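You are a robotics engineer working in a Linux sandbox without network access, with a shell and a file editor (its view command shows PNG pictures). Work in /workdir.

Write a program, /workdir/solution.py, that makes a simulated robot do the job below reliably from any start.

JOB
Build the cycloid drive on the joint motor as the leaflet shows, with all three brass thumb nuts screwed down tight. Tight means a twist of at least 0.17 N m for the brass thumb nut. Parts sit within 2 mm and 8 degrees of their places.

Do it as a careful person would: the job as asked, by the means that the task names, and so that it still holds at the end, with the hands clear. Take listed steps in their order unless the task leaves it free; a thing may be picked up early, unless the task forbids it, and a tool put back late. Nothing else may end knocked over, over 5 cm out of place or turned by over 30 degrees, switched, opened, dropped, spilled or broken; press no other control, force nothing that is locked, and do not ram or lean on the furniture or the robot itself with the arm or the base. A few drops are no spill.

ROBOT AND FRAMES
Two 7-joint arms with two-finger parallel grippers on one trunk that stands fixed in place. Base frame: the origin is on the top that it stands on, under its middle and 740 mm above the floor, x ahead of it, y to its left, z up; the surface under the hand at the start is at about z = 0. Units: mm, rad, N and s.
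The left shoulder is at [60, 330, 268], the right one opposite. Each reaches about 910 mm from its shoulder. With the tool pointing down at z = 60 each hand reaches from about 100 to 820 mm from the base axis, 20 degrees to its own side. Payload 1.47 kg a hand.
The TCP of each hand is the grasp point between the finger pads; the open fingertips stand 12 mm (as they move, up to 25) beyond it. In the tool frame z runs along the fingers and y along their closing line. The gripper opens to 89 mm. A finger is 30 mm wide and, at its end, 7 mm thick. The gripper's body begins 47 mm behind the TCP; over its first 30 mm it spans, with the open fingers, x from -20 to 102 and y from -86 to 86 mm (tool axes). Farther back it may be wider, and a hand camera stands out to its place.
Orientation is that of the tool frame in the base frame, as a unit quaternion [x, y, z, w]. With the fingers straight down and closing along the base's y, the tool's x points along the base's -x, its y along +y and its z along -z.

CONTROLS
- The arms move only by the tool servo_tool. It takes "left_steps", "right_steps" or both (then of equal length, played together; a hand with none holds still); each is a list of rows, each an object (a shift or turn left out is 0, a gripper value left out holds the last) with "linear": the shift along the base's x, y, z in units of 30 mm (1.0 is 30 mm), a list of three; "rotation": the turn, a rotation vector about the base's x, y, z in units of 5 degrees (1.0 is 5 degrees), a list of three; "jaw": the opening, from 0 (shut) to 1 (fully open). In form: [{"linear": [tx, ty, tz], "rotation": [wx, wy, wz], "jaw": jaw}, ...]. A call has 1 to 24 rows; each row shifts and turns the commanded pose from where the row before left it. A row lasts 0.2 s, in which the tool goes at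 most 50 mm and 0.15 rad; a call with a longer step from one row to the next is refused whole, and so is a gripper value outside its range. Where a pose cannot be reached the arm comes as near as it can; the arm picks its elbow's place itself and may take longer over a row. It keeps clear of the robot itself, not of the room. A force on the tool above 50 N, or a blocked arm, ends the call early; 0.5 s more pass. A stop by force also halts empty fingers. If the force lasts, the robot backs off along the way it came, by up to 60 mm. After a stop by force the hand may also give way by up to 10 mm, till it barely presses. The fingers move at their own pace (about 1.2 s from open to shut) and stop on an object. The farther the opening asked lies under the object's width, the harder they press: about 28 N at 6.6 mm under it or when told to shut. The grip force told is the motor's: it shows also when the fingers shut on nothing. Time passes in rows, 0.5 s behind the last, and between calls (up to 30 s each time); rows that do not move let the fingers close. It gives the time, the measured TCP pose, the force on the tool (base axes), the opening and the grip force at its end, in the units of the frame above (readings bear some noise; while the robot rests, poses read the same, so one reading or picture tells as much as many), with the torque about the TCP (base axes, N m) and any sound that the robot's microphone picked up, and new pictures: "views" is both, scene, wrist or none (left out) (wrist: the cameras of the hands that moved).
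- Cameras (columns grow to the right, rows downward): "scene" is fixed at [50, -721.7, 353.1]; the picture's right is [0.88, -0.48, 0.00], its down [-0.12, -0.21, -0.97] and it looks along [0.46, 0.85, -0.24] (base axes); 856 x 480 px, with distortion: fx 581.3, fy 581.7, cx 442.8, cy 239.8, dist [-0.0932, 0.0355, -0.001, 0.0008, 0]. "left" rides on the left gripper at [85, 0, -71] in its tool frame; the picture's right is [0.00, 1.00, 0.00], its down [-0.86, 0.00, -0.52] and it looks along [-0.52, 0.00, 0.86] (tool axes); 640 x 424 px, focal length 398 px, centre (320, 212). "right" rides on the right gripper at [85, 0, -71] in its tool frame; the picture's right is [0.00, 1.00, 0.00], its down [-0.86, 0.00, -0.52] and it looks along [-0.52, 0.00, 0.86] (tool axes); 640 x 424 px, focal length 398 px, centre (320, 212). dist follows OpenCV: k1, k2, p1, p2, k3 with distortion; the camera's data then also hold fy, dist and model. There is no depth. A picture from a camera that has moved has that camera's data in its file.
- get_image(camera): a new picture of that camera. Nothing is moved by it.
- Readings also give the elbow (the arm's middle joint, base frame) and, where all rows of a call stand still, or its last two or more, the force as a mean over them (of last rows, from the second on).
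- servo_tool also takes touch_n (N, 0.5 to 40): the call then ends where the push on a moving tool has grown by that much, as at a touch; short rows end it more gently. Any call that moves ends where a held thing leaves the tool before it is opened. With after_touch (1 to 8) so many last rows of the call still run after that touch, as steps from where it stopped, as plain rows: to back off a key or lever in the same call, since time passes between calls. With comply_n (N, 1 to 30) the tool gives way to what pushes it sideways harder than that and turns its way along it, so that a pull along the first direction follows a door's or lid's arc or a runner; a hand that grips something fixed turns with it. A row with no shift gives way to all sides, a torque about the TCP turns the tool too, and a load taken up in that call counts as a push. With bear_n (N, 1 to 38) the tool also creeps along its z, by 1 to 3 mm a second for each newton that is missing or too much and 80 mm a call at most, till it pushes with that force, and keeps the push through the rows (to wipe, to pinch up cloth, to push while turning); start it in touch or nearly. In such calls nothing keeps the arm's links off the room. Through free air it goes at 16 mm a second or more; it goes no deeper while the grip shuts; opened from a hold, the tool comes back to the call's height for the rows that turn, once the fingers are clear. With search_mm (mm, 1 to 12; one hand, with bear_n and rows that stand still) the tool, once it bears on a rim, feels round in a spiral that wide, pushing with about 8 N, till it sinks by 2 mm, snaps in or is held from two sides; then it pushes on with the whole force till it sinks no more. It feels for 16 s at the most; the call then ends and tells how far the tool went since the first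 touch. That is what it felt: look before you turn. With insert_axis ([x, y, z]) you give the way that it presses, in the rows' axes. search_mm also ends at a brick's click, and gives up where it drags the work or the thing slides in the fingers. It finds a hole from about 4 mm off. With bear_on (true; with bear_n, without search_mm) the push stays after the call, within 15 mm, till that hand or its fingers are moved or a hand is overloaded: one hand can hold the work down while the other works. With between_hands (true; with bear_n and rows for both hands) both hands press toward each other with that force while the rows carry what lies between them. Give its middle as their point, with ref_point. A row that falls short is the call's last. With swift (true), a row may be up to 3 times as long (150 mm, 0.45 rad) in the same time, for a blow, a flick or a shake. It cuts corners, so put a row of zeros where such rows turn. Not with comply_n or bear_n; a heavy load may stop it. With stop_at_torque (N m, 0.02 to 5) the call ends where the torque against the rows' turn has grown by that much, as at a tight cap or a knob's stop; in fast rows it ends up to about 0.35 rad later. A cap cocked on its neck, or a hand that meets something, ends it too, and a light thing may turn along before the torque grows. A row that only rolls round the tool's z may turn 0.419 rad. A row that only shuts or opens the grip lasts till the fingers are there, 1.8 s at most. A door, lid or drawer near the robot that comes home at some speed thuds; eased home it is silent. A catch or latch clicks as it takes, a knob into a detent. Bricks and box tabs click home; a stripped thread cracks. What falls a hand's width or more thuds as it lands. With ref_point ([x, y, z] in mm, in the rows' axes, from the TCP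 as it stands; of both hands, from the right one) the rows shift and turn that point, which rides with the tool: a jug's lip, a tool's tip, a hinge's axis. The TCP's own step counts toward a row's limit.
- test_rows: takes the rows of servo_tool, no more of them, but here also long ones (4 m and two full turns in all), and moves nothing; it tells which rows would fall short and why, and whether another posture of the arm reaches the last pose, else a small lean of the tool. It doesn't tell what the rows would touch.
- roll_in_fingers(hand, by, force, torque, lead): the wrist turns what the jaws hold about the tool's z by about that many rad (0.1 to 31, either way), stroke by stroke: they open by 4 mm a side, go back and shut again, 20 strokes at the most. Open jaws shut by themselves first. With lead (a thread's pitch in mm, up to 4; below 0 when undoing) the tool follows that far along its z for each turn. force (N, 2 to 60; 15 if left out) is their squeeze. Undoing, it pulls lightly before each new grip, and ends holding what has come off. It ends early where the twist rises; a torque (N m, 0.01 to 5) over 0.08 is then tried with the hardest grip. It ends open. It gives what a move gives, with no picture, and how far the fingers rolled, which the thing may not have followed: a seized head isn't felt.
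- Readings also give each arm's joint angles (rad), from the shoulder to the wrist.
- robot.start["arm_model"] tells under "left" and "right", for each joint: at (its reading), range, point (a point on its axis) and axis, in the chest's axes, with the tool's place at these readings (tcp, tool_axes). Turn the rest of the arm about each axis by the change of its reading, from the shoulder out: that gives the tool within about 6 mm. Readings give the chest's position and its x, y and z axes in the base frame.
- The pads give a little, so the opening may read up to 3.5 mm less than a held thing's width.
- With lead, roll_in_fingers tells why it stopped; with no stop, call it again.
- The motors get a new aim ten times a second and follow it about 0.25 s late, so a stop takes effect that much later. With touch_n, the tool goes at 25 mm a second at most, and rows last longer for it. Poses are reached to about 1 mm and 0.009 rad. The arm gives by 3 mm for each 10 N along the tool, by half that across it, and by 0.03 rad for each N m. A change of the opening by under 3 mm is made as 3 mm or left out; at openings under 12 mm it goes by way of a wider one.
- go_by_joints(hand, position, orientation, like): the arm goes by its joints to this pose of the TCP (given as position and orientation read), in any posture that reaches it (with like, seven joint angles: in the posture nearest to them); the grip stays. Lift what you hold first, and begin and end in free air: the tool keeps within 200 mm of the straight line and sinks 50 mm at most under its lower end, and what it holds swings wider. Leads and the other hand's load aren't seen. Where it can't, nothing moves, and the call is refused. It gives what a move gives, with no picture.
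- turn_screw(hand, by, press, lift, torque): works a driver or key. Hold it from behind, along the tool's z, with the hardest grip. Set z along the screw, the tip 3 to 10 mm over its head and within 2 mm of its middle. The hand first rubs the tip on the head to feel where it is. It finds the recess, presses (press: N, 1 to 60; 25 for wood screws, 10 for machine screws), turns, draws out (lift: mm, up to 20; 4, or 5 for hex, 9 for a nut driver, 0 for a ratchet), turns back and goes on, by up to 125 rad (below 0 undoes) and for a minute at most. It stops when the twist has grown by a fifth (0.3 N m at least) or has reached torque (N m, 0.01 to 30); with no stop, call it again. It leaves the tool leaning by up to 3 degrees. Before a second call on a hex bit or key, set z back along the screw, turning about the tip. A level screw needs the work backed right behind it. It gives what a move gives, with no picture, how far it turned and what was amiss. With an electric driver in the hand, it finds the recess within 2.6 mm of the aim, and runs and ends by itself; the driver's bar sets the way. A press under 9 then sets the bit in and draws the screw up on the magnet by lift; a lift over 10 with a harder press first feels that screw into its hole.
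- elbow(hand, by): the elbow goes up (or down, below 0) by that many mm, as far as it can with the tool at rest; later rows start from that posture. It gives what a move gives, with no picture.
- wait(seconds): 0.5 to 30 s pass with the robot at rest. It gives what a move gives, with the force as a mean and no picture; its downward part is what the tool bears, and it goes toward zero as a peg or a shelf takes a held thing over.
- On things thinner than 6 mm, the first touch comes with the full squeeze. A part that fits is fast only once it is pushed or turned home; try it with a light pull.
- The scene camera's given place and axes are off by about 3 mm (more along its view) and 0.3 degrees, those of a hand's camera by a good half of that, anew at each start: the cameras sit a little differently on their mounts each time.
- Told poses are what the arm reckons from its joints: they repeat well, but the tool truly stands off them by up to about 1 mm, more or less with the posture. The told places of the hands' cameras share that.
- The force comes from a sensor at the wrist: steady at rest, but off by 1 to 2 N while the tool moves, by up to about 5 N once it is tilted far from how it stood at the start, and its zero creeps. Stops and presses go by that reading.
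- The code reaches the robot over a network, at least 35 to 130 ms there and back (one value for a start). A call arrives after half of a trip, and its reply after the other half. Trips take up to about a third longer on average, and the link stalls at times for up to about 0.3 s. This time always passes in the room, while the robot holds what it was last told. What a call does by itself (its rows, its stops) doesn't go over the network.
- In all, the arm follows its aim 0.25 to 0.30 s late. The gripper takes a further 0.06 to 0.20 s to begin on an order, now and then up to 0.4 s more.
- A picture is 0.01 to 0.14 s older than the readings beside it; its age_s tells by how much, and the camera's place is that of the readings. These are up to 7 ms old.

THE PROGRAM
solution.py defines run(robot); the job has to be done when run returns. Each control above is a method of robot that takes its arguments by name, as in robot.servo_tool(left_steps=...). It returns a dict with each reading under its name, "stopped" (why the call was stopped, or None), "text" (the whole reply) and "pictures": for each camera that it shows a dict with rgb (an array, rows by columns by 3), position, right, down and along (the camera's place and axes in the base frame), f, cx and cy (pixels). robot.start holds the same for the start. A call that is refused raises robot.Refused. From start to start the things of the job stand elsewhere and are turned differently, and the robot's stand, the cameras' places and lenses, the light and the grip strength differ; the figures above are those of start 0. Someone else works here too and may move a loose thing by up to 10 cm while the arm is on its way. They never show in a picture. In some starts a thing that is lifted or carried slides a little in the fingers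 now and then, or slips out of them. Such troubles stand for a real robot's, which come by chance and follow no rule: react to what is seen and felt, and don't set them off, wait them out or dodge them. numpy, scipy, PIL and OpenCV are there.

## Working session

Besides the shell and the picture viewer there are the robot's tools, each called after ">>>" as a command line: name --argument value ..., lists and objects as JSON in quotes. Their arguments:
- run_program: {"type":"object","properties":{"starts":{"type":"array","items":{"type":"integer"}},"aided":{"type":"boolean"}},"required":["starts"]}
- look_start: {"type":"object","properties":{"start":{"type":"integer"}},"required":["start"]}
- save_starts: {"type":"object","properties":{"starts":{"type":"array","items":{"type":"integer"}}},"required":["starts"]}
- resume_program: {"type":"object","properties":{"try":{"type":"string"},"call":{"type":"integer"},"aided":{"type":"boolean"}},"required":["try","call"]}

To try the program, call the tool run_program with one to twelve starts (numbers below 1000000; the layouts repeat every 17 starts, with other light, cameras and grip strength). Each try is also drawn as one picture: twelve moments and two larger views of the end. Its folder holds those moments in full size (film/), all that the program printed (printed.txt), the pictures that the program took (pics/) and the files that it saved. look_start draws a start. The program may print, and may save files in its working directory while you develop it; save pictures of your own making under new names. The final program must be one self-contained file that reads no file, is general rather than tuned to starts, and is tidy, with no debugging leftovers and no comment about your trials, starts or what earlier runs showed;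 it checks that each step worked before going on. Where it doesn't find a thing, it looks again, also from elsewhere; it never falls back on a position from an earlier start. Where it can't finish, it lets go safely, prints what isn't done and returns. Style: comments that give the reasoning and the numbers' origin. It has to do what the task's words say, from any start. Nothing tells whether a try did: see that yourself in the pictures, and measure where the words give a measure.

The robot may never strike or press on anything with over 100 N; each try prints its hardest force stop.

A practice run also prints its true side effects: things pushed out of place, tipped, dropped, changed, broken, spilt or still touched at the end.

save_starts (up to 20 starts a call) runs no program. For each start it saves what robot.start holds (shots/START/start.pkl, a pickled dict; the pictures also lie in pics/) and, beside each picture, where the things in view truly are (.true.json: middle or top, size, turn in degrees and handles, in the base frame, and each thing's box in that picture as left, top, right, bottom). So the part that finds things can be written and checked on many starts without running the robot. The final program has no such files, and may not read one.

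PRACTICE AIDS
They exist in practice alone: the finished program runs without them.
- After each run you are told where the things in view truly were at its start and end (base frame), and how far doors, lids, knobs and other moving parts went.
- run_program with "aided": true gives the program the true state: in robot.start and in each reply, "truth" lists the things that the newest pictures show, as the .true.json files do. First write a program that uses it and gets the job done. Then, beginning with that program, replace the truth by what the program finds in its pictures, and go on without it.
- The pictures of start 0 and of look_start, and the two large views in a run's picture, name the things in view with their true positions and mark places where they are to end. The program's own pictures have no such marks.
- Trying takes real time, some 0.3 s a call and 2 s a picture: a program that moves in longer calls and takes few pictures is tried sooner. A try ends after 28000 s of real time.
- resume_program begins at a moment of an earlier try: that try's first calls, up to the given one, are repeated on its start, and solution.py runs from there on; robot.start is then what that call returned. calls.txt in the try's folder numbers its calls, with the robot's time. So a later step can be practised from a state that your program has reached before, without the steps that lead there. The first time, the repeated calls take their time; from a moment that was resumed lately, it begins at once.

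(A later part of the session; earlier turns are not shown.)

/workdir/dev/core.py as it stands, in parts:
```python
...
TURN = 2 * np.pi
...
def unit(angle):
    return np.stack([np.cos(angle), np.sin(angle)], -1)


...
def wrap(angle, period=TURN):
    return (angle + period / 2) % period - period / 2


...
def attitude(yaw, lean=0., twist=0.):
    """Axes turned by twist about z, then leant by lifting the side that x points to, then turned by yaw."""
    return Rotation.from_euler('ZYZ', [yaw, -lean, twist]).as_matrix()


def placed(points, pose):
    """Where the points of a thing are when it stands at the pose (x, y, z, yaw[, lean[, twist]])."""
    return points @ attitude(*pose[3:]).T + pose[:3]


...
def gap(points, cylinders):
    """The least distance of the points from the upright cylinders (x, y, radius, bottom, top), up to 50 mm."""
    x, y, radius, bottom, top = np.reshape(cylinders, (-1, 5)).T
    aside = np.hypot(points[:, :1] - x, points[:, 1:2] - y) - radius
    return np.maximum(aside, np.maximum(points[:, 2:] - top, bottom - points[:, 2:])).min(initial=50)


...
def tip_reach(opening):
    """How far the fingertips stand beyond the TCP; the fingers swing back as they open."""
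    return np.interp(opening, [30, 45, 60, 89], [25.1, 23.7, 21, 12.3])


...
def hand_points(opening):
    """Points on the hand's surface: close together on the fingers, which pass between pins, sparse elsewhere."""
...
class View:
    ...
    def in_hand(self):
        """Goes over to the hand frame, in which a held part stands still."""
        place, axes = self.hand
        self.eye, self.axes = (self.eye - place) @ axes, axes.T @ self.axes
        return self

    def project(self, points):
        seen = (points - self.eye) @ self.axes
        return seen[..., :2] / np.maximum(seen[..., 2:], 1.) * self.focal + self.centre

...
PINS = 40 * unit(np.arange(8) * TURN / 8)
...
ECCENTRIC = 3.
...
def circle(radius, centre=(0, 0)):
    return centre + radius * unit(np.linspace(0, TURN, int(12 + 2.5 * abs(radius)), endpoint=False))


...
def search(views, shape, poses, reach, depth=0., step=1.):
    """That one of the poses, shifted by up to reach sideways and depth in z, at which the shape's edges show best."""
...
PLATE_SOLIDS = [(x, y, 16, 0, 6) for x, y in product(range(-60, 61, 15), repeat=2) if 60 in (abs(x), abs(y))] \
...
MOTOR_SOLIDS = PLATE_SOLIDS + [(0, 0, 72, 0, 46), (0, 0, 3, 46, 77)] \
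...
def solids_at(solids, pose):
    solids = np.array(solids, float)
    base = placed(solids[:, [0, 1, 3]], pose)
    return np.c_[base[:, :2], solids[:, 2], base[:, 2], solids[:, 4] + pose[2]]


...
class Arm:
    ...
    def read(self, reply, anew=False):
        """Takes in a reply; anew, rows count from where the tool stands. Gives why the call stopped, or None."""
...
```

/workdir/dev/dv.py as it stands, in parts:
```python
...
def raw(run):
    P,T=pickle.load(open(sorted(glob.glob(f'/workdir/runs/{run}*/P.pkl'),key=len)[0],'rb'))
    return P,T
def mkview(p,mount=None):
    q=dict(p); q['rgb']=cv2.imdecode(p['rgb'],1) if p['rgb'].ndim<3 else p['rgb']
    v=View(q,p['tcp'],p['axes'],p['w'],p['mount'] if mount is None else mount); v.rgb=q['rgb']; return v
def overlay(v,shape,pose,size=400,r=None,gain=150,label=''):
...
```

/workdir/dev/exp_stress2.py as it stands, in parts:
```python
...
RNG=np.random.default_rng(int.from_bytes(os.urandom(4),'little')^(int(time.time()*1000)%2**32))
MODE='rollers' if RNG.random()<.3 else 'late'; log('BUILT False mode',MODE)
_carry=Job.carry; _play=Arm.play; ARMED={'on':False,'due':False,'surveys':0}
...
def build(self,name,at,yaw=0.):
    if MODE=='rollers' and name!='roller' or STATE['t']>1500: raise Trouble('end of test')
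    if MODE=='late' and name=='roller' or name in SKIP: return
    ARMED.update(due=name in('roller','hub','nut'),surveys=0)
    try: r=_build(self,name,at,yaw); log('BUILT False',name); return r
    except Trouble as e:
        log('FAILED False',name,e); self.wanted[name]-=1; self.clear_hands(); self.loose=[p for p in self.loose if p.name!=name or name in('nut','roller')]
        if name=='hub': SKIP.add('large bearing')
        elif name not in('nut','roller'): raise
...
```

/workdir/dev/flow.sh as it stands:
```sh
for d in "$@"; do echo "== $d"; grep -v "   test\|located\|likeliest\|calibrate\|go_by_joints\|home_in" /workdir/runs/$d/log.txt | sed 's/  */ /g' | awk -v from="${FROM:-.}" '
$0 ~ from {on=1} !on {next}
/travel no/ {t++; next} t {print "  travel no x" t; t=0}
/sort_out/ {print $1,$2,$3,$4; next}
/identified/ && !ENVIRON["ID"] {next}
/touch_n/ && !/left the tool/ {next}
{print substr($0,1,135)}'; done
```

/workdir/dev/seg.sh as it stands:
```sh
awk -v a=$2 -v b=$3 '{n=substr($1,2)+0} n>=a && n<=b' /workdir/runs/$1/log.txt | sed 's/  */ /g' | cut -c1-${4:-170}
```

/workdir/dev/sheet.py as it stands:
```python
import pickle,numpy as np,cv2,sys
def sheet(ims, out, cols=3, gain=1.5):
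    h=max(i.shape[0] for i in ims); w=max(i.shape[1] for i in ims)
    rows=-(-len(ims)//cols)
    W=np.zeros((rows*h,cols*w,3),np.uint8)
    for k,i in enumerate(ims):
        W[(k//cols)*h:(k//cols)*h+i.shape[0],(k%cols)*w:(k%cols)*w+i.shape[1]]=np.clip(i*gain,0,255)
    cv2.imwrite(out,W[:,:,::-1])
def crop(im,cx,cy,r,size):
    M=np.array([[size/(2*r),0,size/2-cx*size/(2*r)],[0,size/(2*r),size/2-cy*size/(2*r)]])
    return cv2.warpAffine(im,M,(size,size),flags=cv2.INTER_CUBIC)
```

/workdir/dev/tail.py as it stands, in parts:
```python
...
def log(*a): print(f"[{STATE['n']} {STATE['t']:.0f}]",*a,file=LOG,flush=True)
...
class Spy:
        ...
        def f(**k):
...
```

```bash
cd /workdir/dev; for s in 59 60 61 62 63 64 65 66 67 68 69 70; do echo "== $s"; grep -h "DROPPED\|BUILT\|FAILED\|RAISED Tr\|REFUSED\|left the tool\|cpu\|ELBOW" ../runs/040_start$s/log.txt | sed 's/  */ /g; s/BUILT False /+/; s/DROPPED /v/; s/FAILED False /FAILED /' | awk '/left the tool/{printf "%s SLIP | ",$1; next} /^\[[0-9]* [0-9]*\] v/{printf "%s %s | ",$1,$3; next} /ELBOW/{printf "E | "; next} {sub(/ [0-9]*\]/,""); printf "%s | ",substr($0,1,75)}'; echo; done
```

```text
== 59
[0 +mode rollers | [87 vroller | [211 +roller | [252 vroller | [473 +roller | [494 vroller | E | E | [728 +roller | E | E | [751 vroller | [1007 FAILED roller GAVE UP | [1009 cpu 388 grip 28.4 28.6 elbow y (436.0, 1, [385.5, 255.6, 317.1]) | 
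== 60
[0 +mode rollers | [86 vroller | [210 +roller | [232 vroller | E | E | [317 +roller | [340 SLIP | [341 vroller | [397 +roller | [449 vroller | [505 +roller | [523 vroller | [581 +roller | E | E | [683 vroller | E | E | [854 +roller | E | [880 vroller | E | [1033 +roller | [1036 cpu 298 grip 28.5 28.4 elbow y (458.2, 291, [351.4, 64.7, 239.5]) | 
== 61
[0 +mode rollers | E | [93 vroller | E | [235 +roller | [256 vroller | E | [313 +roller | E | [372 vroller | [429 +roller | E | E | [449 vroller | E | E | E | [509 +roller | E | E | [553 vroller | E | E | E | E | [650 +roller | [672 vroller | [732 +roller | [756 vroller | [813 +roller | [831 vroller | E | [922 +roller | [926 cpu 202 grip 28.7 23.5 elbow y (469.1, 673, [370.9, 164.2, 359.4]) | 
== 62
[0 +mode rollers | [87 vroller | [337 +roller | [358 vroller | [485 +roller | [549 vroller | [652 +roller | E | E | [675 vroller | E | E | [809 +roller | [831 vroller | E | E | [956 +roller | [959 cpu 385 grip 28.3 28.5 elbow y (349.8, 928, [363.6, 235.3, 31.0]) | 
== 63
[0 +mode late | [114 +small bearing | [141 +disc | E | [261 vhub | [421 +hub | [449 +large bearing | [474 +cover | [497 vnut | [553 +nut | E | E | [577 vnut | E | E | E | [686 +nut | [708 vnut | [933 FAILED nut GAVE UP | [936 cpu 307 grip 28.4 28.6 elbow y (356.0, 626, [403.0, 198.7, 114.8]) | 
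== 64
[0 +mode late | [93 +small bearing | [122 +disc | [140 vhub | [345 +hub | [370 +large bearing | [395 +cover | [418 vnut | E | E | [475 +nut | E | [495 vnut | [552 +nut | E | [570 vnut | E | E | E | [696 +nut | [699 cpu 222 grip 28.5 28.4 elbow y (419.9, 1, [322.6, 221.6, 369.7]) | 
== 65
[0 +mode late | [94 +small bearing | E | E | [123 +disc | [148 vhub | [290 +hub | [338 +large bearing | [367 +cover | [390 vnut | [446 +nut | E | [467 vnut | E | [472 REFUSED servo_tool row 1 steps farther than a row can; nothing moved | [472 cpu 106 grip 28.6 28.7 elbow y (459.9, 472, [479.9, 133.9, 401.6]) | 
== 66
[0 +mode late | [143 +small bearing | [174 +disc | [195 vhub | [443 +hub | [468 +large bearing | [494 +cover | E | [515 vnut | [622 +nut | E | E | [643 vnut | E | E | [704 +nut | [726 vnut | E | [831 +nut | [833 cpu 337 grip 28.8 28.7 elbow y (487.1, 1, [338.0, 315.5, 370.2]) | 
== 67
[0 +mode late | [92 +small bearing | [121 +disc | [139 vhub | [364 FAILED hub GAVE UP | [394 +cover | [415 vnut | [520 +nut | [541 vnut | E | [645 +nut | [867 FAILED nut GAVE UP | [872 cpu 462 grip 28.4 28.8 elbow y (388.0, 646, [304.0, -15.6, 360.3]) | 
== 68
[0 +mode late | [86 SLIP | [144 +small bearing | [169 +disc | [194 SLIP | [246 vhub | E | [372 +hub | [397 +large bearing | [422 +cover | [441 vnut | E | E | [560 SLIP | [616 +nut | [639 vnut | [745 +nut | [978 FAILED nut GAVE UP | [982 cpu 339 grip 28.3 28.5 elbow y (492.9, 1, [350.8, 301.7, 353.1]) | 
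== 69
[0 +mode late | [96 +small bearing | [174 +disc | [192 vhub | [319 +hub | E | E | [355 +large bearing | [384 +cover | E | [406 vnut | E | E | [513 +nut | [530 vnut | [637 +nut | [872 FAILED nut GAVE UP | [876 cpu 439 grip 28.4 28.6 elbow y (511.0, 1, [377.0, 268.1, 369.4]) | 
== 70
[0 +mode rollers | [92 vroller | E | E | E | [247 +roller | [269 vroller | E | E | [355 +roller | [378 vroller | E | [467 +roller | [506 vroller | E | E | [598 +roller | [618 vroller | [710 +roller | E | E | [730 vroller | [787 +roller | [805 vroller | E | [891 +roller | [914 vroller | [999 +roller | [1003 cpu 209 grip 28.5 28.3 elbow y (487.0, 1, [352.4, 299.9, 368.1]) | 
```

```bash
cd /workdir/dev; sh seg.sh 040_start65 460 475 220 | grep -v "   test"; tail -8 ../runs/040_start65/calls.txt; FROM="DROPPED hub" ID=1 sh flow.sh 040_start67 | head -60
```

```text
[461 730] pick nut [ 0.52 0. -21.28] tilt 0.00 yaw 0.78 w 23.2 at [242.7 131.5 44.9]
[463 731] located hand nut [ 0.77 0.04 -21.35] tilt 0.00 yaw 0.78 d [ 0.25 0.04 -0.07] share 0.87
[466 736] play the arm fell short [254.1 69.2 80.1]
[467 737] DROPPED nut [254.2 69.2 80.1] 1
[468 739] ELBOW [191.1 294.1 533. ] forecast [107. 285. 559.] most 395 [254.54 69.02 120.1 -0.9 -0. ] [ 3.03 -0.39 -1.89 2.2 2.66 -0.88 -2.6 ]
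[468 739] travel RAISED Missed()
[470 746] go_by_joints left {} [460.2, 129.2, 379.8] [1.0, -0.7, -0.4] 37.6 stopped (left hand): the arm was blocked (forearm on something outside); the commanded pos []
[470 746] travel no left [400. 340. 360. 0. 0.]
[472 748] go_by_joints left {} [479.9, 133.9, 401.6] [0.9, -0.7, -0.6] 37.6 stopped (left hand): the arm was blocked (forearm on something outside); the commanded pos []
[472 748] REFUSED servo_tool row 1 steps farther than a row can; nothing moved
[472 748] cpu 106 grip 28.6 28.7 elbow y (459.9, 472, [479.9, 133.9, 401.6])
465 732.6 s servo_tool
466 735.5 s servo_tool
467 736.7 s servo_tool
468 739.3 s servo_tool
469 742.5 s servo_tool
470 745.7 s go_by_joints
471 746.8 s servo_tool
472 748.0 s go_by_joints
== 040_start67
[139 197] DROPPED hub [491. -72.2 127.2] 1
[140 199] travel RAISED Missed()
[170 237] sort_out 13/14
[198 276] sort_out 13/14
[214 312] identified hub* [336.08 -58.87 83.61] tilt 0.08 yaw -0.15 share 0.32
[214 312] identified hub* [349.33 -71.27 71.52] tilt 0.02 yaw -0.16 share 0.34
[214 312] identified hub* [555.56 84.23 14.78] tilt 2.06 yaw 1.65 share 0.76
[214 312] identified hub* [393.59 -52.32 33.71] tilt 0.01 yaw 0.34 share 0.20
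[214 312] identified hub* [242.89 4.23 28.24] tilt 0.03 yaw 0.09 share 0.12
[214 312] hunt hub* [555.56 84.23 14.78] tilt 2.06 yaw 1.65
[214 312] approach hub* [555.56 84.23 14.78] tilt 2.06 yaw 1.65 NONE
[214 312] pick RAISED Missed()
[245 381] sort_out 13/14
[273 423] sort_out 13/14
[289 459] identified hub* [342.11 -88.9 84.32] tilt 0.05 yaw -0.04 share 0.33
[289 459] identified hub* [347.91 -72.78 70.1 ] tilt 0.06 yaw 0.61 share 0.35
[289 459] identified hub* [560.82 85.2 10.58] tilt 2.04 yaw 1.62 share 0.58
[289 459] identified hub* [ 496.8 -531.95 26.61] tilt 2.06 yaw -1.42 share 0.41
[289 459] identified hub* [394.44 -13.59 28.81] tilt 0.11 yaw 0.23 share 0.23
[289 459] hunt hub* [560.82 85.2 10.58] tilt 2.04 yaw 1.62
[289 459] approach hub* [560.82 85.2 10.58] tilt 2.04 yaw 1.62 NONE
[289 459] pick RAISED Missed()
[320 527] sort_out 13/14
[348 567] sort_out 13/14
[364 605] identified hub* [332.93 -77.98 66.35] tilt 2.10 yaw -2.33 share 0.39
[364 605] identified hub* [349.81 -71.78 72.13] tilt 0.01 yaw -0.09 share 0.34
[364 605] identified hub* [561. 85.07 11.41] tilt 2.04 yaw 1.62 share 0.61
[364 605] identified hub* [393.31 -52.68 35.61] tilt 0.03 yaw 0.34 share 0.22
[364 605] identified hub* [561. 85.08 11.41] tilt 2.04 yaw 1.62 share 0.61
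[364 605] hunt hub* [561. 85.07 11.41] tilt 2.04 yaw 1.62
[364 605] approach hub* [561. 85.07 11.41] tilt 2.04 yaw 1.62 NONE
[364 605] pick RAISED Missed()
[364 605] FAILED False hub GAVE UP
[370 648] approach cover [ 460.81 -283.25 12.5 ] tilt 0.00 yaw 1.96 right [ 460.81 -283.25 31.48 -0. 0. ] cost -11.5 elbow [ 61. -319.1
[372 650] identified cover [ 460.75 -283.36 12.53] tilt 0.00 yaw 1.95 share 0.95
[375 653] identified cover [ 460.97 -283.32 12.38] tilt 0.00 yaw 1.95 share 0.89
[380 661] pick cover [ 0.33 0. -19.02] tilt 0.01 yaw 1.95 w 48.4 at [ 461.1 -282.8 47.2]
[390 675] insert cover True yaw 0.14 off [ 0.23 0.8 -0.34] w 48.4
[394 678] BUILT False cover
[399 691] approach nut [152. -40. 7.5] tilt 0.00 yaw 0.00 right [152. -40. 28.6 1.31 0. ] cost -12.7 elbow [ -64. -392.9 530.9] swing 9
[401 692] identified nut [148.18 -38.5 7.49] tilt 0.00 yaw 0.00 share 0.90
[404 695] identified nut [148.25 -38.27 7.33] tilt 0.00 yaw -0.00 share 0.93
[409 702] pick nut [ -0.18 0. -20.07] tilt 0.00 yaw -1.31 w 23.7 at [148. -38.4 43.9]
[415 711] DROPPED nut [268.5 -28.8 146.7] 1
[416 712] play the arm fell short [268.1 -29.1 151.8]
[416 712] travel RAISED Missed()
  travel no x1
[417 713] play the arm fell short [268.1 -28.9 151.8]
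[446 749] sort_out 11/12
[474 784] sort_out 11/12
[490 815] hunt large bearing [ 180. -240. 5.] tilt 0.00 yaw 0.00
[498 844] approach nut [342. 210. 7.5] tilt 0.00 yaw 0.00 left [342. 210. 28.6 -0.52 0. ] cost -10.7 elbow [-80. 174.2 480. ] swing -19
[500 845] identified nut [341.92 210.26 7.5 ] tilt 0.00 yaw -0.00 share 0.92
[503 848] identified nut [342.21 210.53 7.44] tilt 0.00 yaw -0.00 share 0.92
[508 855] pick nut [ 0.09 -0. -20.36] tilt 0.00 yaw 0.52 w 23.7 at [341.7 210.9 43.6]
[516 866] insert nut True yaw -0.91 off [ 0.26 -0.68 -0.2 ] w 23.7
[517 894] roll_in_fingers left {'by': 6, 'force': 15, 'torque': 0.25, 'lead': 1} [398.6, -70.1, 108.6] [-0.3, -0.3, 0.0] 35.1 ['fingers
[520 896] BUILT False nut
[525 907] approach nut [422. 240. 7.5] tilt 0.00 yaw 0.00 left [422. 240. 28.6 -0.26 0. ] cost -13.9 elbow [ 11. 169.1 514.1] swing -16
```

```bash
cd /workdir/dev; FROM="DROPPED" sh flow.sh 040_start59 | grep -v ELBOW | cut -c1-125 | head -120
```

```text
== 040_start59
[87 131] DROPPED roller [339.8 -10.9 112.9] 0
[87 131] travel RAISED Missed()
[118 171] sort_out 15/16
[146 214] sort_out 15/16
[162 253] hunt roller* [316.27 -21.63 52.45] tilt 1.54 yaw 1.46
[166 274] approach roller* [316.27 -21.63 52.45] tilt 1.54 yaw 1.46 right [316.27 -21.63 73.55 -0.11 0. ] cost 15.1 elbow [ 1
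[176 287] pick roller* [ 0.3 -0. -21.1] tilt 1.50 yaw -1.57 w 14.1 at [316.2 -21.2 119.6]
[181 296] set_aside roller [ 315.85 -154.96 7. ] tilt 1.57 yaw -1.47 hand [ 315.56 -154.99 108.59 0.1 0. ]
[188 310] approach roller [362. 112. 7.] tilt 0.00 yaw 0.00 left [362. 112. 28.1 -0.52 0. ] cost -11.8 elbow [-56. 167. 489.1
[198 322] pick roller [ -0.27 0. -21.22] tilt 0.00 yaw 0.52 w 14.1 at [362. 111.6 44. ]
[207 334] insert roller True yaw -0.13 off [ 0.35 -0.17 -0.08] w 14.1
[211 338] BUILT False roller
[216 351] approach roller [ 315.85 -154.96 7. ] tilt 1.57 yaw -1.47 right [ 316.85 -164.91 28.1 -1.47 0. ] cost -0.2 elbow [ 
[226 362] pick roller [ -9.71 -0. -20.19] tilt 1.57 yaw 0.00 w 13.7 at [ 316.2 -164.6 43.4]
  travel no x1
[232 378] set_aside roller [ 200.61 -606.27 7. ] tilt 0.00 yaw -2.74 hand [ 120.04 -640.34 59.04 0.4 1.15]
[237 391] approach roller [192. -44. 7.] tilt 0.00 yaw 0.00 right [192. -44. 28.1 1.05 0. ] cost -12.8 elbow [ -70.9 -360. 53
[247 403] pick roller [ 0.04 0. -21.54] tilt 0.00 yaw -1.05 w 13.7 at [190.3 -45.4 44.1]
[252 408] DROPPED roller [328.8 4.5 109.7] 0
[252 408] travel RAISED Missed()
[283 445] sort_out 13/15
[311 489] sort_out 13/15
[327 521] hunt roller* [289.01 -11.08 52.24] tilt 1.57 yaw 0.56
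[327 521] hunt roller* [289.01 -11.08 52.24] tilt 1.57 yaw 0.56
[330 540] approach roller* [289.01 -11.08 52.24] tilt 1.57 yaw 0.56 right [275.54 -11.92 73.34 3.2 0. ] cost 8.6 elbow [ 14. 
[342 554] pick None
[348 570] approach roller* [289.27 -11.11 52.76] tilt 1.50 yaw -2.59 right [289.27 -11.11 73.86 2.12 0. ] cost 15.2 elbow [ 1
[358 581] pick None
[364 598] approach roller* [287.84 -10.25 53.74] tilt 1.43 yaw 0.49 right [276.59 -10.12 74.84 3.13 0. ] cost 12.9 elbow [ 19
[376 612] pick None
[379 623] approach roller* [288.29 -10.75 53.18] tilt 1.47 yaw 0.53 right [288.29 -10.75 74.28 -0.55 0. ] cost 15.4 elbow [ -
[385 629] examine REPLAN
[386 631] pick None
[390 643] approach roller* [288.56 -10.97 52.28] tilt 1.50 yaw 0.54 right [288.64 -13.22 73.38 1.61 0. ] cost 16.0 elbow [ 19
[401 657] pick None
[404 666] approach roller* [288.75 -11.2 52.72] tilt 1.50 yaw 0.57 right [288.75 -11.2 73.82 -1.25 0. ] cost 16.4 elbow [ -13
[415 680] pick roller* [ -0.45 0. -20.44] tilt 1.49 yaw 1.57 w 14.1 at [288.6 -11.6 117.4]
[420 689] set_aside roller [200.61 -53.73 7. ] tilt 1.57 yaw 0.67 hand [200.9 -54.08 107.95 -0.9 -0. ]
[424 702] approach roller [200.61 -53.73 7. ] tilt 1.57 yaw 0.67 right [208.45 -47.51 28.1 0.67 0. ] cost -3.2 elbow [ -61.1 
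[435 714] pick roller [-10.31 -0. -21.49] tilt 1.57 yaw 0.00 w 13.7 at [207.4 -45.7 44.3]
  travel no x2
[441 728] set_aside roller [ 580. -330. 7.] tilt 0.00 yaw 3.14 hand [ 491.58 -330. 60.11 0. 1.15]
[451 746] approach roller [318. 130. 7.] tilt 0.00 yaw 0.00 left [318. 130. 28.1 -0.79 0. ] cost -11.0 elbow [-101.9 184.2 46
[461 758] pick roller [ -0.63 0. -21.55] tilt 0.00 yaw 0.79 w 14.1 at [318. 128. 44.5]
[469 767] insert roller True yaw -0.79 off [ 0.74 -0.54 -0.08] w 14.1
[473 771] BUILT False roller
[478 784] approach roller [180. 28. 7.] tilt 0.00 yaw 0.00 left [180. 28. 28.1 -1.31 0. ] cost -13.0 elbow [-189. 236. 400.9]
[489 796] pick roller [ 1.42 -0. -20.65] tilt 0.00 yaw 1.31 w 14.1 at [178.8 27.8 44. ]
[494 801] DROPPED roller [315. 18.1 121.9] 0
[494 801] travel RAISED Missed()
[522 835] sort_out 12/14
[548 873] sort_out 12/14
[564 910] hunt roller* [346.5 24.95 53.05] tilt 1.56 yaw 0.61
[564 910] hunt roller* [346.5 24.95 53.05] tilt 1.56 yaw 0.61
[567 934] approach roller* [346.5 24.95 53.05] tilt 1.56 yaw 0.61 right [335.32 23.68 74.15 3.25 0. ] cost 6.2 elbow [ 73.3 -
[578 947] pick None
[580 951] approach roller* [346.27 24.93 53.08] tilt 1.44 yaw -2.56 right [337.3 24.19 74.18 3.22 0. ] cost 12.7 elbow [ 74.2
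[591 964] pick None
  travel no x7
[600 986] approach roller* [345.06 27.14 52.54] tilt 1.47 yaw -2.52 left [346.89 28.45 73.64 -2.52 0. ] cost 12.3 elbow [ 4. 
[609 996] pick None
[614 1010] approach roller* [345.59 26.56 51.29] tilt 1.57 yaw -2.46 left [352.59 32.22 72.39 0.68 0. ] cost 4.9 elbow [-61.1
[623 1021] pick None
[627 1032] approach roller* [345.02 26.19 51.9 ] tilt 1.53 yaw -2.47 left [352.06 31.8 73. 0.67 0. ] cost 12.0 elbow [-63.1 1
[637 1044] pick None
[642 1057] approach roller* [344.66 25.67 51.03] tilt 1.55 yaw 0.68 left [349.78 38.16 75.13 1.18 0. ] cost 20.2 elbow [-65.1
[654 1071] pick None
[660 1086] approach roller* [344.73 25.3 50.85] tilt 1.54 yaw 0.69 left [339.51 21.02 74.95 -2.45 0. ] cost 18.2 elbow [ 10.8
[673 1102] pick roller* [ -6.43 0. -25.14] tilt 1.53 yaw 3.14 w 13.7 at [340.5 21.5 120.7]
  travel no x20
[678 1115] set_aside roller [320.05 110.97 7. ] tilt 1.57 yaw 0.94 hand [316.26 105.77 112.39 -2.2 -0. ]
[683 1128] approach roller [320.05 110.97 7. ] tilt 1.57 yaw 0.94 left [325.93 119.05 28.1 0.94 0. ] cost -3.2 elbow [-97.1 1
[694 1140] pick roller [-10.1 0. -21.26] tilt 1.57 yaw 3.14 w 13.7 at [326.9 118.7 43.1]
  travel no x1
[699 1152] set_aside roller [422.62 256.49 7. ] tilt 0.00 yaw -2.34 hand [361.1 193.15 59.82 0.8 1.15]
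[706 1167] approach roller [278. 172. 7.] tilt 0.00 yaw 0.00 left [278. 172. 28.1 -0.52 0. ] cost -12.1 elbow [-148.1 175.9 4
[716 1179] pick roller [ 0.08 0. -20.54] tilt 0.00 yaw 0.52 w 14.1 at [277.6 171.3 43.7]
[724 1189] insert roller True yaw -0.78 off [ 0.31 0.22 -0.41] w 14.1
[728 1192] BUILT False roller
[735 1206] approach roller [220. 186. 7.] tilt 0.00 yaw 0.00 left [220. 186. 28.1 -0.79 0. ] cost -11.2 elbow [-199.1 219.9 3
[746 1220] pick roller [ -0.06 -0. -21.84] tilt 0.00 yaw 0.78 w 14.1 at [219.4 185.5 44.5]
[751 1226] DROPPED roller [300.6 25.1 126.5] 0
[751 1226] travel RAISED Missed()
[779 1263] sort_out 11/13
[807 1306] sort_out 11/13
[823 1342] hunt roller* [296.81 52.34 13.99] tilt 0.05 yaw -0.00
[823 1342] hunt roller* [296.81 52.34 13.99] tilt 0.05 yaw -0.00
[833 1379] approach roller* [296.81 52.34 13.99] tilt 0.05 yaw -0.00 left [292.31 60.13 35.09 -1.05 0. ] cost 0.1 elbow [-107
[836 1382] examine RAISED Missed()
[864 1419] sort_out 11/13
[892 1461] sort_out 11/13
[908 1499] hunt roller* [297.18 52.4 13.43] tilt 0.09 yaw -0.00
[908 1499] hunt roller* [297.18 52.4 13.43] tilt 0.09 yaw -0.00
[916 1536] approach roller* [297.18 52.4 13.43] tilt 0.09 yaw -0.00 left [292.68 60.2 34.53 -1.05 0. ] cost 0.2 elbow [-107.9
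[919 1539] examine RAISED Missed()
[947 1573] sort_out 11/13
[975 1615] sort_out 11/13
[991 1651] hunt roller* [296.87 52.63 13.82] tilt 0.07 yaw -0.00
[991 1651] hunt roller* [296.87 52.63 13.82] tilt 0.07 yaw -0.00
[1001 1687] approach roller* [296.87 52.63 13.82] tilt 0.07 yaw -0.00 left [293.49 58.48 34.92 -1.05 0. ] cost 0.2 elbow [-10
[1007 1694] examine RAISED Missed()
[1007 1694] FAILED False roller GAVE UP
[1009 1698] cpu 388 grip 28.4 28.6 elbow y (436.0, 1, [385.5, 255.6, 317.1])
```

```bash
cd /workdir/dev; sh seg.sh 040_start59 328 415 175 | grep -v "   test\|located\|home_in" | cut -c1-165;  sh seg.sh 040_start59 565 673 175 | grep "touch_n\|pick\|approach" | cut -c1-150; python3 - <<'E'
import pickle
P,T=pickle.load(open('../runs/040_start59/P.pkl','rb'))
for t in T:
    if 'roller' in t['name'] and 45<t['centre'][2]<60 and t['tilt']>10: print(t['n'],t['centre'],t['yaw'],t.get('tilt'),end=' | ')
E
```

```text
[330 540] approach roller* [289.01 -11.08 52.24] tilt 1.57 yaw 0.56 right [275.54 -11.92 73.34 3.2 0. ] cost 8.6 elbow [ 14. -338.9 562.1] swing 33
[332 541] identified roller* [289.53 -10.62 51.36] tilt 1.52 yaw 0.56 share 0.82
[335 545] identified roller* [289.27 -11.11 52.76] tilt 1.50 yaw -2.59 share 0.75
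[342 554] pick None
[348 570] approach roller* [289.27 -11.11 52.76] tilt 1.50 yaw -2.59 right [289.27 -11.11 73.86 2.12 0. ] cost 15.2 elbow [ 12.1 -324. 562. ] swing 42
[350 571] identified roller* [288.93 -11.04 50.01] tilt 1.45 yaw 0.53 share 0.89
[353 575] identified roller* [287.84 -10.25 53.74] tilt 1.43 yaw 0.49 share 0.86
[357 580] servo_tool right {'touch_n': 6} [287.6, -10.3, 76.9] [-0.8, -0.7, -0.4] 18.4 stopped in row 10 (right hand): the force on the tool changed by as much as wa
[358 581] pick None
[364 598] approach roller* [287.84 -10.25 53.74] tilt 1.43 yaw 0.49 right [276.59 -10.12 74.84 3.13 0. ] cost 12.9 elbow [ 19.8 -339.1 563.1] swing 28
[366 600] identified roller* [290.19 -10.56 47.98] tilt 1.46 yaw 0.50 share 0.86
[369 603] identified roller* [288.29 -10.75 53.18] tilt 1.47 yaw 0.53 share 0.77
[376 612] pick None
[379 623] approach roller* [288.29 -10.75 53.18] tilt 1.47 yaw 0.53 right [288.29 -10.75 74.28 -0.55 0. ] cost 15.4 elbow [ -24.9 -289. 550. ] swing 93
[381 624] identified roller* [286.76 -10.34 45.98] tilt 1.51 yaw 0.56 share 0.80
[384 628] identified roller* [288.56 -10.97 52.28] tilt 1.50 yaw 0.54 share 0.75
[385 629] examine REPLAN
[386 631] pick None
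[388 638] go_by_joints right {} [400.2, -340.1, 360.4] [0.4, 0.6, 0.2] 23.6 []
[390 643] approach roller* [288.56 -10.97 52.28] tilt 1.50 yaw 0.54 right [288.64 -13.22 73.38 1.61 0. ] cost 16.0 elbow [ 19.1 -331. 563.1] swing 33
[392 644] identified roller* [288.9 -11.12 52.82] tilt 1.51 yaw -2.60 share 0.82
[395 649] identified roller* [288.75 -11.2 52.72] tilt 1.50 yaw 0.57 share 0.80
[401 657] pick None
[404 666] approach roller* [288.75 -11.2 52.72] tilt 1.50 yaw 0.57 right [288.75 -11.2 73.82 -1.25 0. ] cost 16.4 elbow [ -13. -300.9 555.1] swing 76
[406 667] identified roller* [288.19 -9.54 48.16] tilt 1.51 yaw 0.60 share 0.84
[409 671] identified roller* [288.73 -10.73 51.86] tilt 1.49 yaw 0.62 share 0.87
[415 680] pick roller* [ -0.45 0. -20.44] tilt 1.49 yaw 1.57 w 14.1 at [288.6 -11.6 117.4]
[567 934] approach roller* [346.5 24.95 53.05] tilt 1.56 yaw 0.61 right [335.32 23.68 74.15 3.25 0. ] cost 6.2 elbow [ 73.3 -300.9 563.9] swing 7
[578 947] pick None
[580 951] approach roller* [346.27 24.93 53.08] tilt 1.44 yaw -2.56 right [337.3 24.19 74.18 3.22 0. ] cost 12.7 elbow [ 74.2 -300.2 563.6] swing 7
[591 964] pick None
[600 986] approach roller* [345.06 27.14 52.54] tilt 1.47 yaw -2.52 left [346.89 28.45 73.64 -2.52 0. ] cost 12.3 elbow [ 4. 269.2 554.1] swing -82
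[608 995] servo_tool left {'touch_n': 6} [347.1, 27.7, 80.1] [-0.2, 1.9, 1.3] 18.4 stopped in row 10 (left hand): the force on the tool changed by as 
[609 996] pick None
[614 1010] approach roller* [345.59 26.56 51.29] tilt 1.57 yaw -2.46 left [352.59 32.22 72.39 0.68 0. ] cost 4.9 elbow [-61.1 99.1 412. ] swing -248
[622 1020] servo_tool left {'touch_n': 6} [353.1, 32.7, 77.0] [0.4, -0.4, 0.4] 18.8 stopped in row 10 (left hand): the force on the tool changed by as
[623 1021] pick None
[627 1032] approach roller* [345.02 26.19 51.9 ] tilt 1.53 yaw -2.47 left [352.06 31.8 73. 0.67 0. ] cost 12.0 elbow [-63.1 109. 425. ] swing -242
[636 1043] servo_tool left {'touch_n': 6} [352.0, 31.2, 79.5] [0.2, 0.5, 0.7] 18.8 stopped in row 10 (left hand): the force on the tool changed by as 
[637 1044] pick None
[642 1057] approach roller* [344.66 25.67 51.03] tilt 1.55 yaw 0.68 left [349.78 38.16 75.13 1.18 0. ] cost 20.2 elbow [-65.1 100.2 409.9] swing -251
[654 1071] pick None
[660 1086] approach roller* [344.73 25.3 50.85] tilt 1.54 yaw 0.69 left [339.51 21.02 74.95 -2.45 0. ] cost 18.2 elbow [ 10.8 281. 558.1] swing -69
[673 1102] pick roller* [ -6.43 0. -25.14] tilt 1.53 yaw 3.14 w 13.7 at [340.5 21.5 120.7]
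174 [316.0, -22.0, 53.0] -8.0 90 | 175 [316.0, -22.0, 53.0] -7.0 90 | 340 [289.0, -12.0, 53.0] 124.0 90 | 373 [289.0, -11.0, 53.0] 123.0 90 | 413 [289.0, -12.0, 53.0] 123.0 90 | 414 [288.0, -9.0, 53.0] 108.0 90 | 494 [348.0, 23.0, 53.0] 128.0 90 | 495 [353.0, 17.0, 53.0] 128.0 90 | 576 [347.0, 25.0, 53.0] 128.0 90 | 588 [345.0, 27.0, 53.0] 128.0 90 | 651 [345.0, 26.0, 53.0] 128.0 90 | 671 [346.0, 26.0, 53.0] 128.0 90 | 672 [347.0, 25.0, 53.0] 129.0 90 | 
```

```bash
cd /workdir/dev; python3 - <<'E'
from dv import *
P,T=raw('040_start59')
ims=[]
for n in (350,603):
    n=min(P,key=lambda k:abs(k-n)); p=P[n]; v=mkview(p).in_hand(); w=p['w']
    im=cv2.resize(np.clip(v.rgb.astype('f4')*2.2,0,255).astype('u1')[150:424,200:440],None,fx=3,fy=3,interpolation=cv2.INTER_CUBIC)
    for s in(-1,1):
        for x in (15,):
            for z in (0,5,10,15,20,30,40):
                for y,c in((0,(0,255,0)),(7,(255,0,0)),(10,(255,255,0)),(13,(0,255,255))):
                    q=(v.project(np.array([x,s*(w/2+y),z-tip_reach(w)]))-[200,150]+.5)*3
                    cv2.circle(im,tuple(int(a) for a in q),2,c,-1)
    ims.append(im); print(n,w)
from PIL import Image
Image.fromarray(np.hstack(ims)).save('/workdir/pics/s.png')
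E
```

```text
350 18.4
602 18.8
```

View /workdir/pics/s.png

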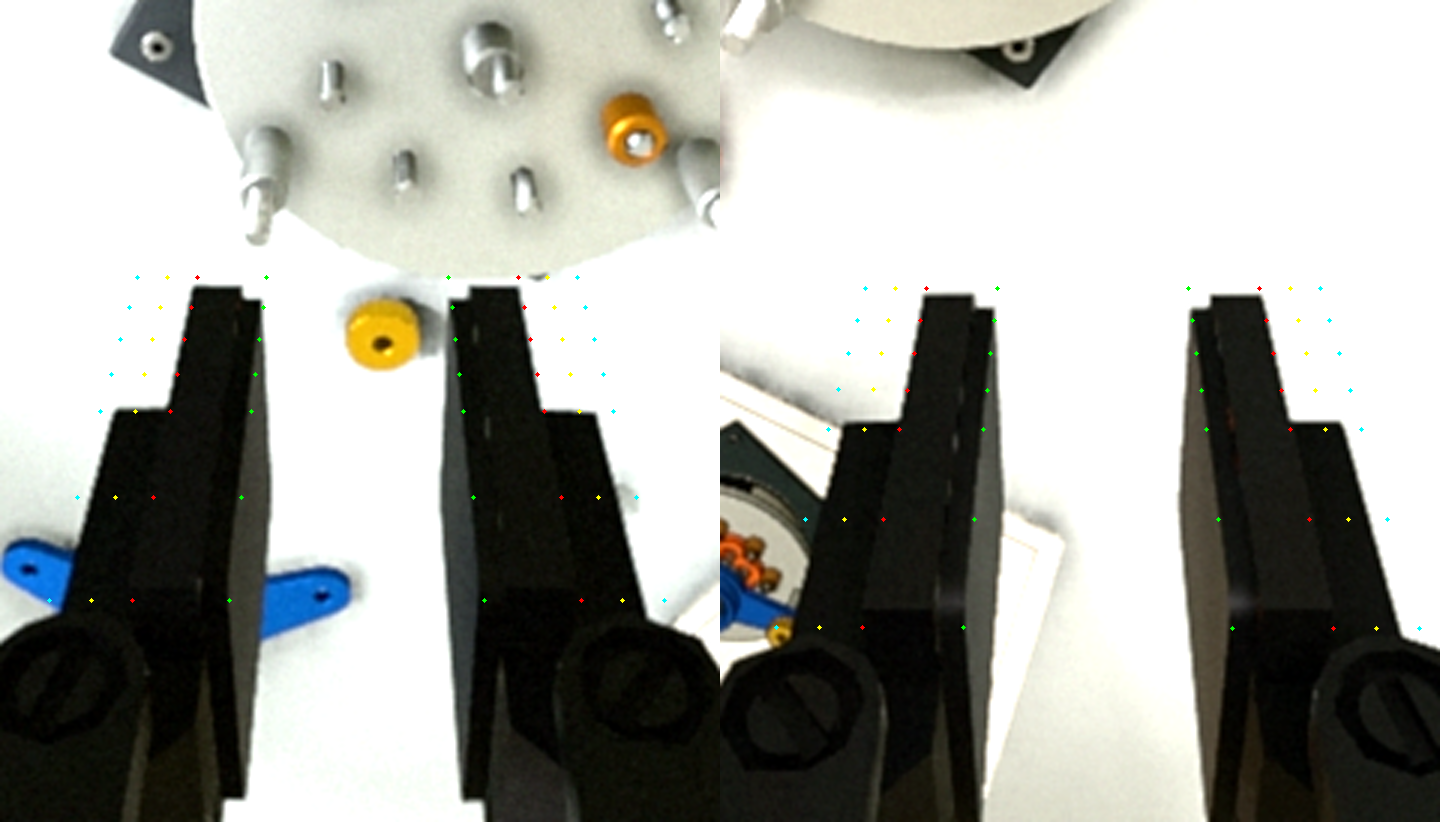

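```bash
cd /workdir/dev; sh seg.sh 040_start59 600 637 200 | grep -v "   test\|located" | cut -c1-190; python3 - <<'E'
from dv import *
P,T=raw('040_start59')
ims=[]
for n in (605,619,632):
    n=min(P,key=lambda k:abs(k-n)); p=P[n]; v=mkview(p)
    best=max(p['fits'],key=lambda f:f[3])
    ims.append(overlay(v,roller_shape,best[2],460,r=110,label=str(n)))
sheet(ims,'/workdir/pics/s.png',3,1)
E
```

```text
[600 986] approach roller* [345.06 27.14 52.54] tilt 1.47 yaw -2.52 left [346.89 28.45 73.64 -2.52 0. ] cost 12.3 elbow [ 4. 269.2 554.1] swing -82
[602 987] identified roller* [347.27 28.19 46.23] tilt 1.53 yaw 2.29 share 0.78
[605 990] identified roller* [345.59 26.56 51.29] tilt 1.57 yaw -2.46 share 0.71
[608 995] servo_tool left {'touch_n': 6} [347.1, 27.7, 80.1] [-0.2, 1.9, 1.3] 18.4 stopped in row 10 (left hand): the force on the tool changed by as much as was asked; the []
[609 996] pick None
[614 1010] approach roller* [345.59 26.56 51.29] tilt 1.57 yaw -2.46 left [352.59 32.22 72.39 0.68 0. ] cost 4.9 elbow [-61.1 99.1 412. ] swing -248
[616 1012] identified roller* [344.03 25.55 48.48] tilt 1.49 yaw -2.46 share 0.74
[619 1015] identified roller* [345.02 26.19 51.9 ] tilt 1.53 yaw -2.47 share 0.77
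[622 1020] servo_tool left {'touch_n': 6} [353.1, 32.7, 77.0] [0.4, -0.4, 0.4] 18.8 stopped in row 10 (left hand): the force on the tool changed by as much as was asked; the []
[623 1021] pick None
[627 1032] approach roller* [345.02 26.19 51.9 ] tilt 1.53 yaw -2.47 left [352.06 31.8 73. 0.67 0. ] cost 12.0 elbow [-63.1 109. 425. ] swing -242
[629 1033] identified roller* [346.09 26.75 55.81] tilt 1.48 yaw 0.71 share 0.77
[632 1037] identified roller* [344.66 25.67 51.03] tilt 1.55 yaw 0.68 share 0.77
[636 1043] servo_tool left {'touch_n': 6} [352.0, 31.2, 79.5] [0.2, 0.5, 0.7] 18.8 stopped in row 10 (left hand): the force on the tool changed by as much as was asked; the []
[637 1044] pick None
```

View /workdir/pics/s.png

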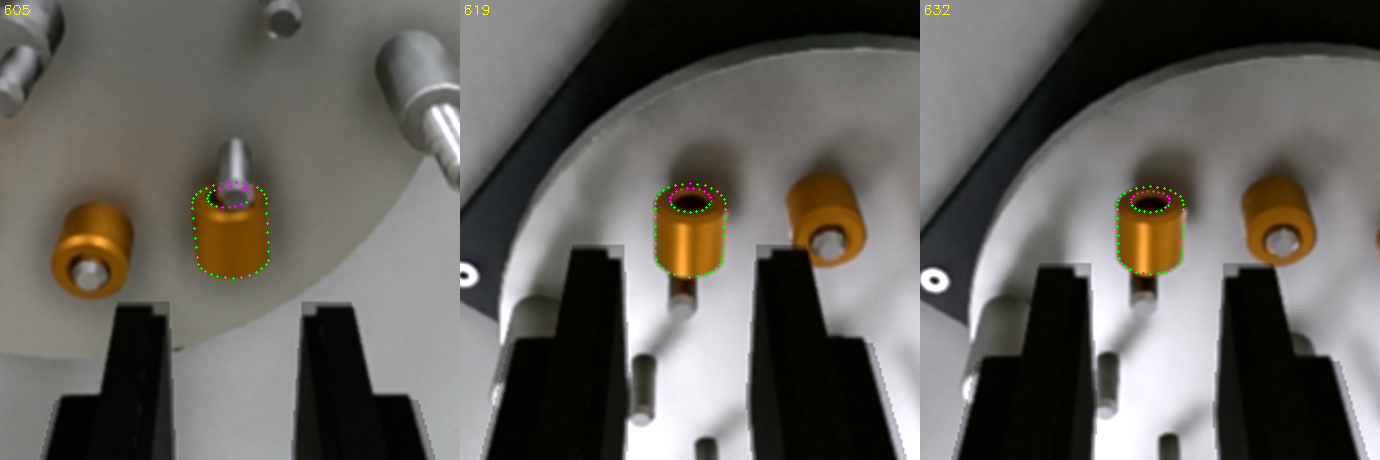

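```bash
cd /workdir/dev; cat > t_touch.py <<'E'
from dv import *
import re
for run in ('040_start59','040_start60','040_start61','040_start62','040_start70'):
    L=open(f'/workdir/runs/{run}/log.txt').read(); P,T=raw(run)
    m=re.findall(r'calibrate (\w+) motor \[(.*?)\] (\S+) mount \[(.*?)\] cam (\S+)',L)
    motor=np.r_[np.array(m[1][1].split(),float),0,float(m[1][2])]; cam=np.radians(float(m[1][4]))
    built=0; cur=None
    for l in L.split('\n'):
        if 'BUILT False roller' in l: built+=1
        a=re.search(r'approach roller\* \[(.*?)\] tilt (\S+) yaw (\S+) (\w+) \[(.*?)\]',l)
        if a: cur=dict(mid=np.array(a[1].split(),float),pose=np.array(a[5].split(),float),touch=None,tilt=float(a[2]),yaw=float(a[3]),n=l.split()[0]); cur['m0']=cur['mid'].copy(); continue
        if not cur: continue
        a=re.search(r'identified roller\* \[(.*?)\] tilt (\S+) yaw (\S+)',l)
        if a: cur['mid']=np.array(a[1].split(),float)
        a=re.search(r"touch_n': 6\} \[(.*?)\]",l)
        if a: cur['touch']=np.array(a[1].split(','),float)
        if 'REPLAN' in l or 'RAISED' in l: cur=None; continue
        if ' pick ' in l:
            pose=cur['pose']+np.r_[cur['mid']-cur['m0'],0,0]
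            if cur['mid'][2]>45 and abs(pose[4])<.01:
                skew=wrap(pose[3]-cur['yaw'],TURN/4)*(cur['tilt']>.5); op=round(14*abs(unit(skew)).sum())+5
                sol=solids_at(MOTOR_SOLIDS[len(PLATE_SOLIDS)+1:]+[(*ECCENTRIC*unit(cam),6.5,46,60)]+[(*p,7,46,60) for p in PINS[:built]],motor)
                pts=hand_points(op); tap=pts.copy(); z=pts[:,2]+tip_reach(op); out=(z<20.1)&(abs(pts[:,1])>op/2+6.9); tap[out,1]+=np.sign(pts[out,1])*z[out]*.25
                g=gap(placed(pts,pose),sol); g2=gap(placed(tap,pose),sol); g3=gap(placed(hand_points(14),pose),sol)
                x=((cur['mid']-pose[:3])@attitude(pose[3]))[0]
                print(run[-2:],cur['n'],f'skew {skew:.2f} aside {x:.0f} z {pose[2]:.1f} gap {g:.1f} taper {g2:.1f} shut {g3:.1f}','TOUCH %.1f'%cur['touch'][2] if cur['touch'] is not None else 'none' if 'None' in l else 'OK '+re.search(r' w (\S+)',l)[1])
            cur=None
E
python3 t_touch.py
```

```text
59 [166 skew 0.00 aside 0 z 74.4 gap 2.7 taper 2.7 shut 0.4 OK 14.1
59 [330 skew -0.50 aside -13 z 73.9 gap 2.0 taper 2.0 shut 0.9 none
59 [348 skew -0.00 aside 0 z 74.8 gap 5.3 taper 4.2 shut 2.8 TOUCH 76.9
59 [364 skew -0.50 aside -11 z 74.3 gap 1.5 taper 1.5 shut 0.3 none
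59 [390 skew -0.50 aside 2 z 73.8 gap 3.3 taper 3.3 shut -1.3 none
59 [404 skew -0.25 aside 0 z 73.0 gap 2.4 taper 0.0 shut 1.2 OK 14.1
59 [567 skew -0.50 aside -11 z 74.2 gap 4.4 taper 4.4 shut 1.0 none
59 [580 skew -0.50 aside -9 z 73.6 gap 3.1 taper 3.1 shut -1.9 none
59 [600 skew 0.00 aside 2 z 72.4 gap 1.4 taper -1.1 shut 2.9 TOUCH 80.1
59 [614 skew -0.00 aside -9 z 73.0 gap 1.7 taper -0.8 shut 4.2 TOUCH 77.0
59 [627 skew -0.00 aside -9 z 72.1 gap 1.5 taper -1.0 shut 4.0 TOUCH 79.5
59 [642 skew 0.50 aside -13 z 74.9 gap 1.3 taper 0.2 shut 3.7 none
59 [660 skew 0.00 aside -7 z 75.7 gap 1.5 taper 0.6 shut 1.8 OK 13.7
60 [164 skew 0.00 aside 0 z 73.4 gap 1.3 taper 1.3 shut 0.3 OK 13.7
60 [763 skew 0.01 aside -11 z 72.8 gap 1.0 taper -1.5 shut -0.4 TOUCH 80.0
60 [776 skew -0.50 aside -9 z 72.3 gap 3.3 taper 3.3 shut -1.7 none
61 [177 skew 0.00 aside 0 z 74.2 gap 4.4 taper 1.9 shut 6.1 TOUCH 80.4
61 [190 skew 0.00 aside 0 z 76.1 gap 5.0 taper 5.0 shut 5.0 OK 14.1
62 [175 skew 0.01 aside 0 z 76.4 gap 3.9 taper 3.8 shut 3.2 TOUCH 80.3
62 [201 skew -0.00 aside 0 z 76.4 gap 4.0 taper 3.9 shut 2.8 TOUCH 80.1
62 [215 skew -0.50 aside 9 z 72.8 gap 2.2 taper -0.3 shut -2.2 TOUCH 80.4
62 [228 skew -0.50 aside -9 z 75.6 gap 2.8 taper 0.3 shut -1.3 TOUCH 80.2
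62 [242 skew -0.00 aside 0 z 73.5 gap 4.6 taper 4.0 shut 2.1 TOUCH 80.2
62 [254 skew 0.50 aside 11 z 74.9 gap 1.6 taper -1.2 shut 1.7 none
62 [275 skew 0.50 aside -5 z 73.4 gap 1.9 taper 1.9 shut -2.1 none
62 [293 skew 0.50 aside -14 z 72.8 gap 0.9 taper -2.0 shut 1.1 OK 13.6
62 [434 skew -0.50 aside -13 z 73.5 gap 1.3 taper 1.3 shut -1.0 OK 14.1
```

```bash
cd /workdir/dev; sh seg.sh 040_start62 170 310 175 | grep "touch_n\|pick\|approach" | cut -c1-135; grep "calibrate right" ../runs/040_start62/log.txt | cut -c1-150; python3 - <<'E'
from dv import *
P,T=raw('040_start62')
for t in T:
    if 'roller' in t['name'] and 45<t['centre'][2]<60 and t['n']<320: print(t['n'],t['centre'],t['yaw'],t.get('tilt'),end=' | ')
ims=[]
for n in (180,206,247):
    n=min(P,key=lambda k:abs(k-n)); p=P[n]; v=mkview(p)
    best=max(p['fits'],key=lambda f:f[3])
    ims.append(overlay(v,roller_shape,best[2],460,r=110,label=str(n)))
sheet(ims,'/workdir/pics/s.png',3,1)
E
```

```text
[170 269] pick None
[175 281] approach roller* [377.9 -44.19 50.19] tilt 1.57 yaw -1.35 right [377.9 -44.19 74.29 0.23 0. ] cost 20.1 elbow [ 52. -301.8 56
[186 294] servo_tool right {'touch_n': 6} [378.6, -44.5, 80.3] [0.2, -0.7, 0.7] 18.9 stopped in row 10 (right hand): the force on the t
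[187 296] pick None
[190 302] approach roller* [378.82 -45.22 52.26] tilt 1.57 yaw -1.35 right [386.28 -53.64 73.36 -0.85 0. ] cost 14.1 elbow [ 50.9 -300.
[197 309] pick None
[201 322] approach roller* [378.08 -44.2 50.32] tilt 1.54 yaw -1.33 right [378.08 -44.2 74.42 3.38 0. ] cost 22.4 elbow [ 60.1 -314. 56
[210 333] servo_tool right {'touch_n': 6} [378.7, -45.0, 80.1] [0.0, -0.4, 0.3] 18.9 stopped in row 11 (right hand): the force on the t
[211 335] pick None
[215 346] approach roller* [378.94 -45.42 52.27] tilt 1.53 yaw 1.81 right [370.25 -43.1 73.37 -0.26 0. ] cost 19.6 elbow [ 47.9 -303.9 
[224 356] servo_tool right {'touch_n': 6} [370.6, -42.3, 80.4] [-0.1, -0.4, 0.7] 24.0 stopped in row 11 (right hand): the force on the 
[225 357] pick None
[228 366] approach roller* [378.75 -45.53 51.72] tilt 1.51 yaw 1.84 right [370. -43.43 72.82 2.91 0. ] cost 21.2 elbow [ 56. -315.8 565
[237 376] servo_tool right {'touch_n': 6} [368.8, -43.3, 80.2] [0.1, -0.4, 0.9] 24.0 stopped in row 10 (right hand): the force on the t
[238 377] pick None
[242 387] approach roller* [377.57 -45.6 54.5 ] tilt 1.51 yaw -1.29 right [377.57 -45.6 75.6 0.28 0. ] cost 21.2 elbow [ 54. -306.9 565
[250 396] servo_tool right {'touch_n': 6} [378.8, -45.1, 80.2] [0.0, -0.7, 0.9] 18.9 stopped in row 10 (right hand): the force on the t
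[251 397] pick None
[254 406] approach roller* [378.92 -45.45 52.4 ] tilt 1.55 yaw 1.82 right [386.56 -53.71 73.5 2.32 0. ] cost 21.8 elbow [ 60.9 -312.9 5
[266 419] pick None
[275 439] approach roller* [378.49 -45.27 53.8 ] tilt 1.55 yaw -1.36 left [375.08 -48.21 74.9 -2.43 0. ] cost 23.4 elbow [152.9 310.2 5
[289 455] pick None
[293 466] approach roller* [377.27 -45.58 52.29] tilt 1.56 yaw -1.35 left [386.21 -55.7 73.39 -0.85 0. ] cost 25.5 elbow [ 29.1 171.9 5
[304 480] pick roller* [-13.51 -0. -20.34] tilt 1.55 yaw -3.14 w 13.6 at [385.6 -53.7 117.3]
[308 490] servo_tool left {'touch_n': 3} [453.5, 318.7, 32.6] [-0.3, -1.6, 1.6] 13.6 stopped in row 9 (left hand): the force on the too
[69 94] calibrate right motor [335.24 -19.63] 0.0003 mount [ 1.43 -0.57  3.48 -0.11  2.1   0.84] cam -95.6 leaflet [542.    80.     0.    -0.03]
263 [378.0, -46.0, 53.0] -167.0 90 | 286 [378.0, -46.0, 53.0] -166.0 90 | 302 [376.0, -44.0, 53.0] -165.0 90 | 303 [374.0, -41.0, 53.0] -141.0 90 | 
```

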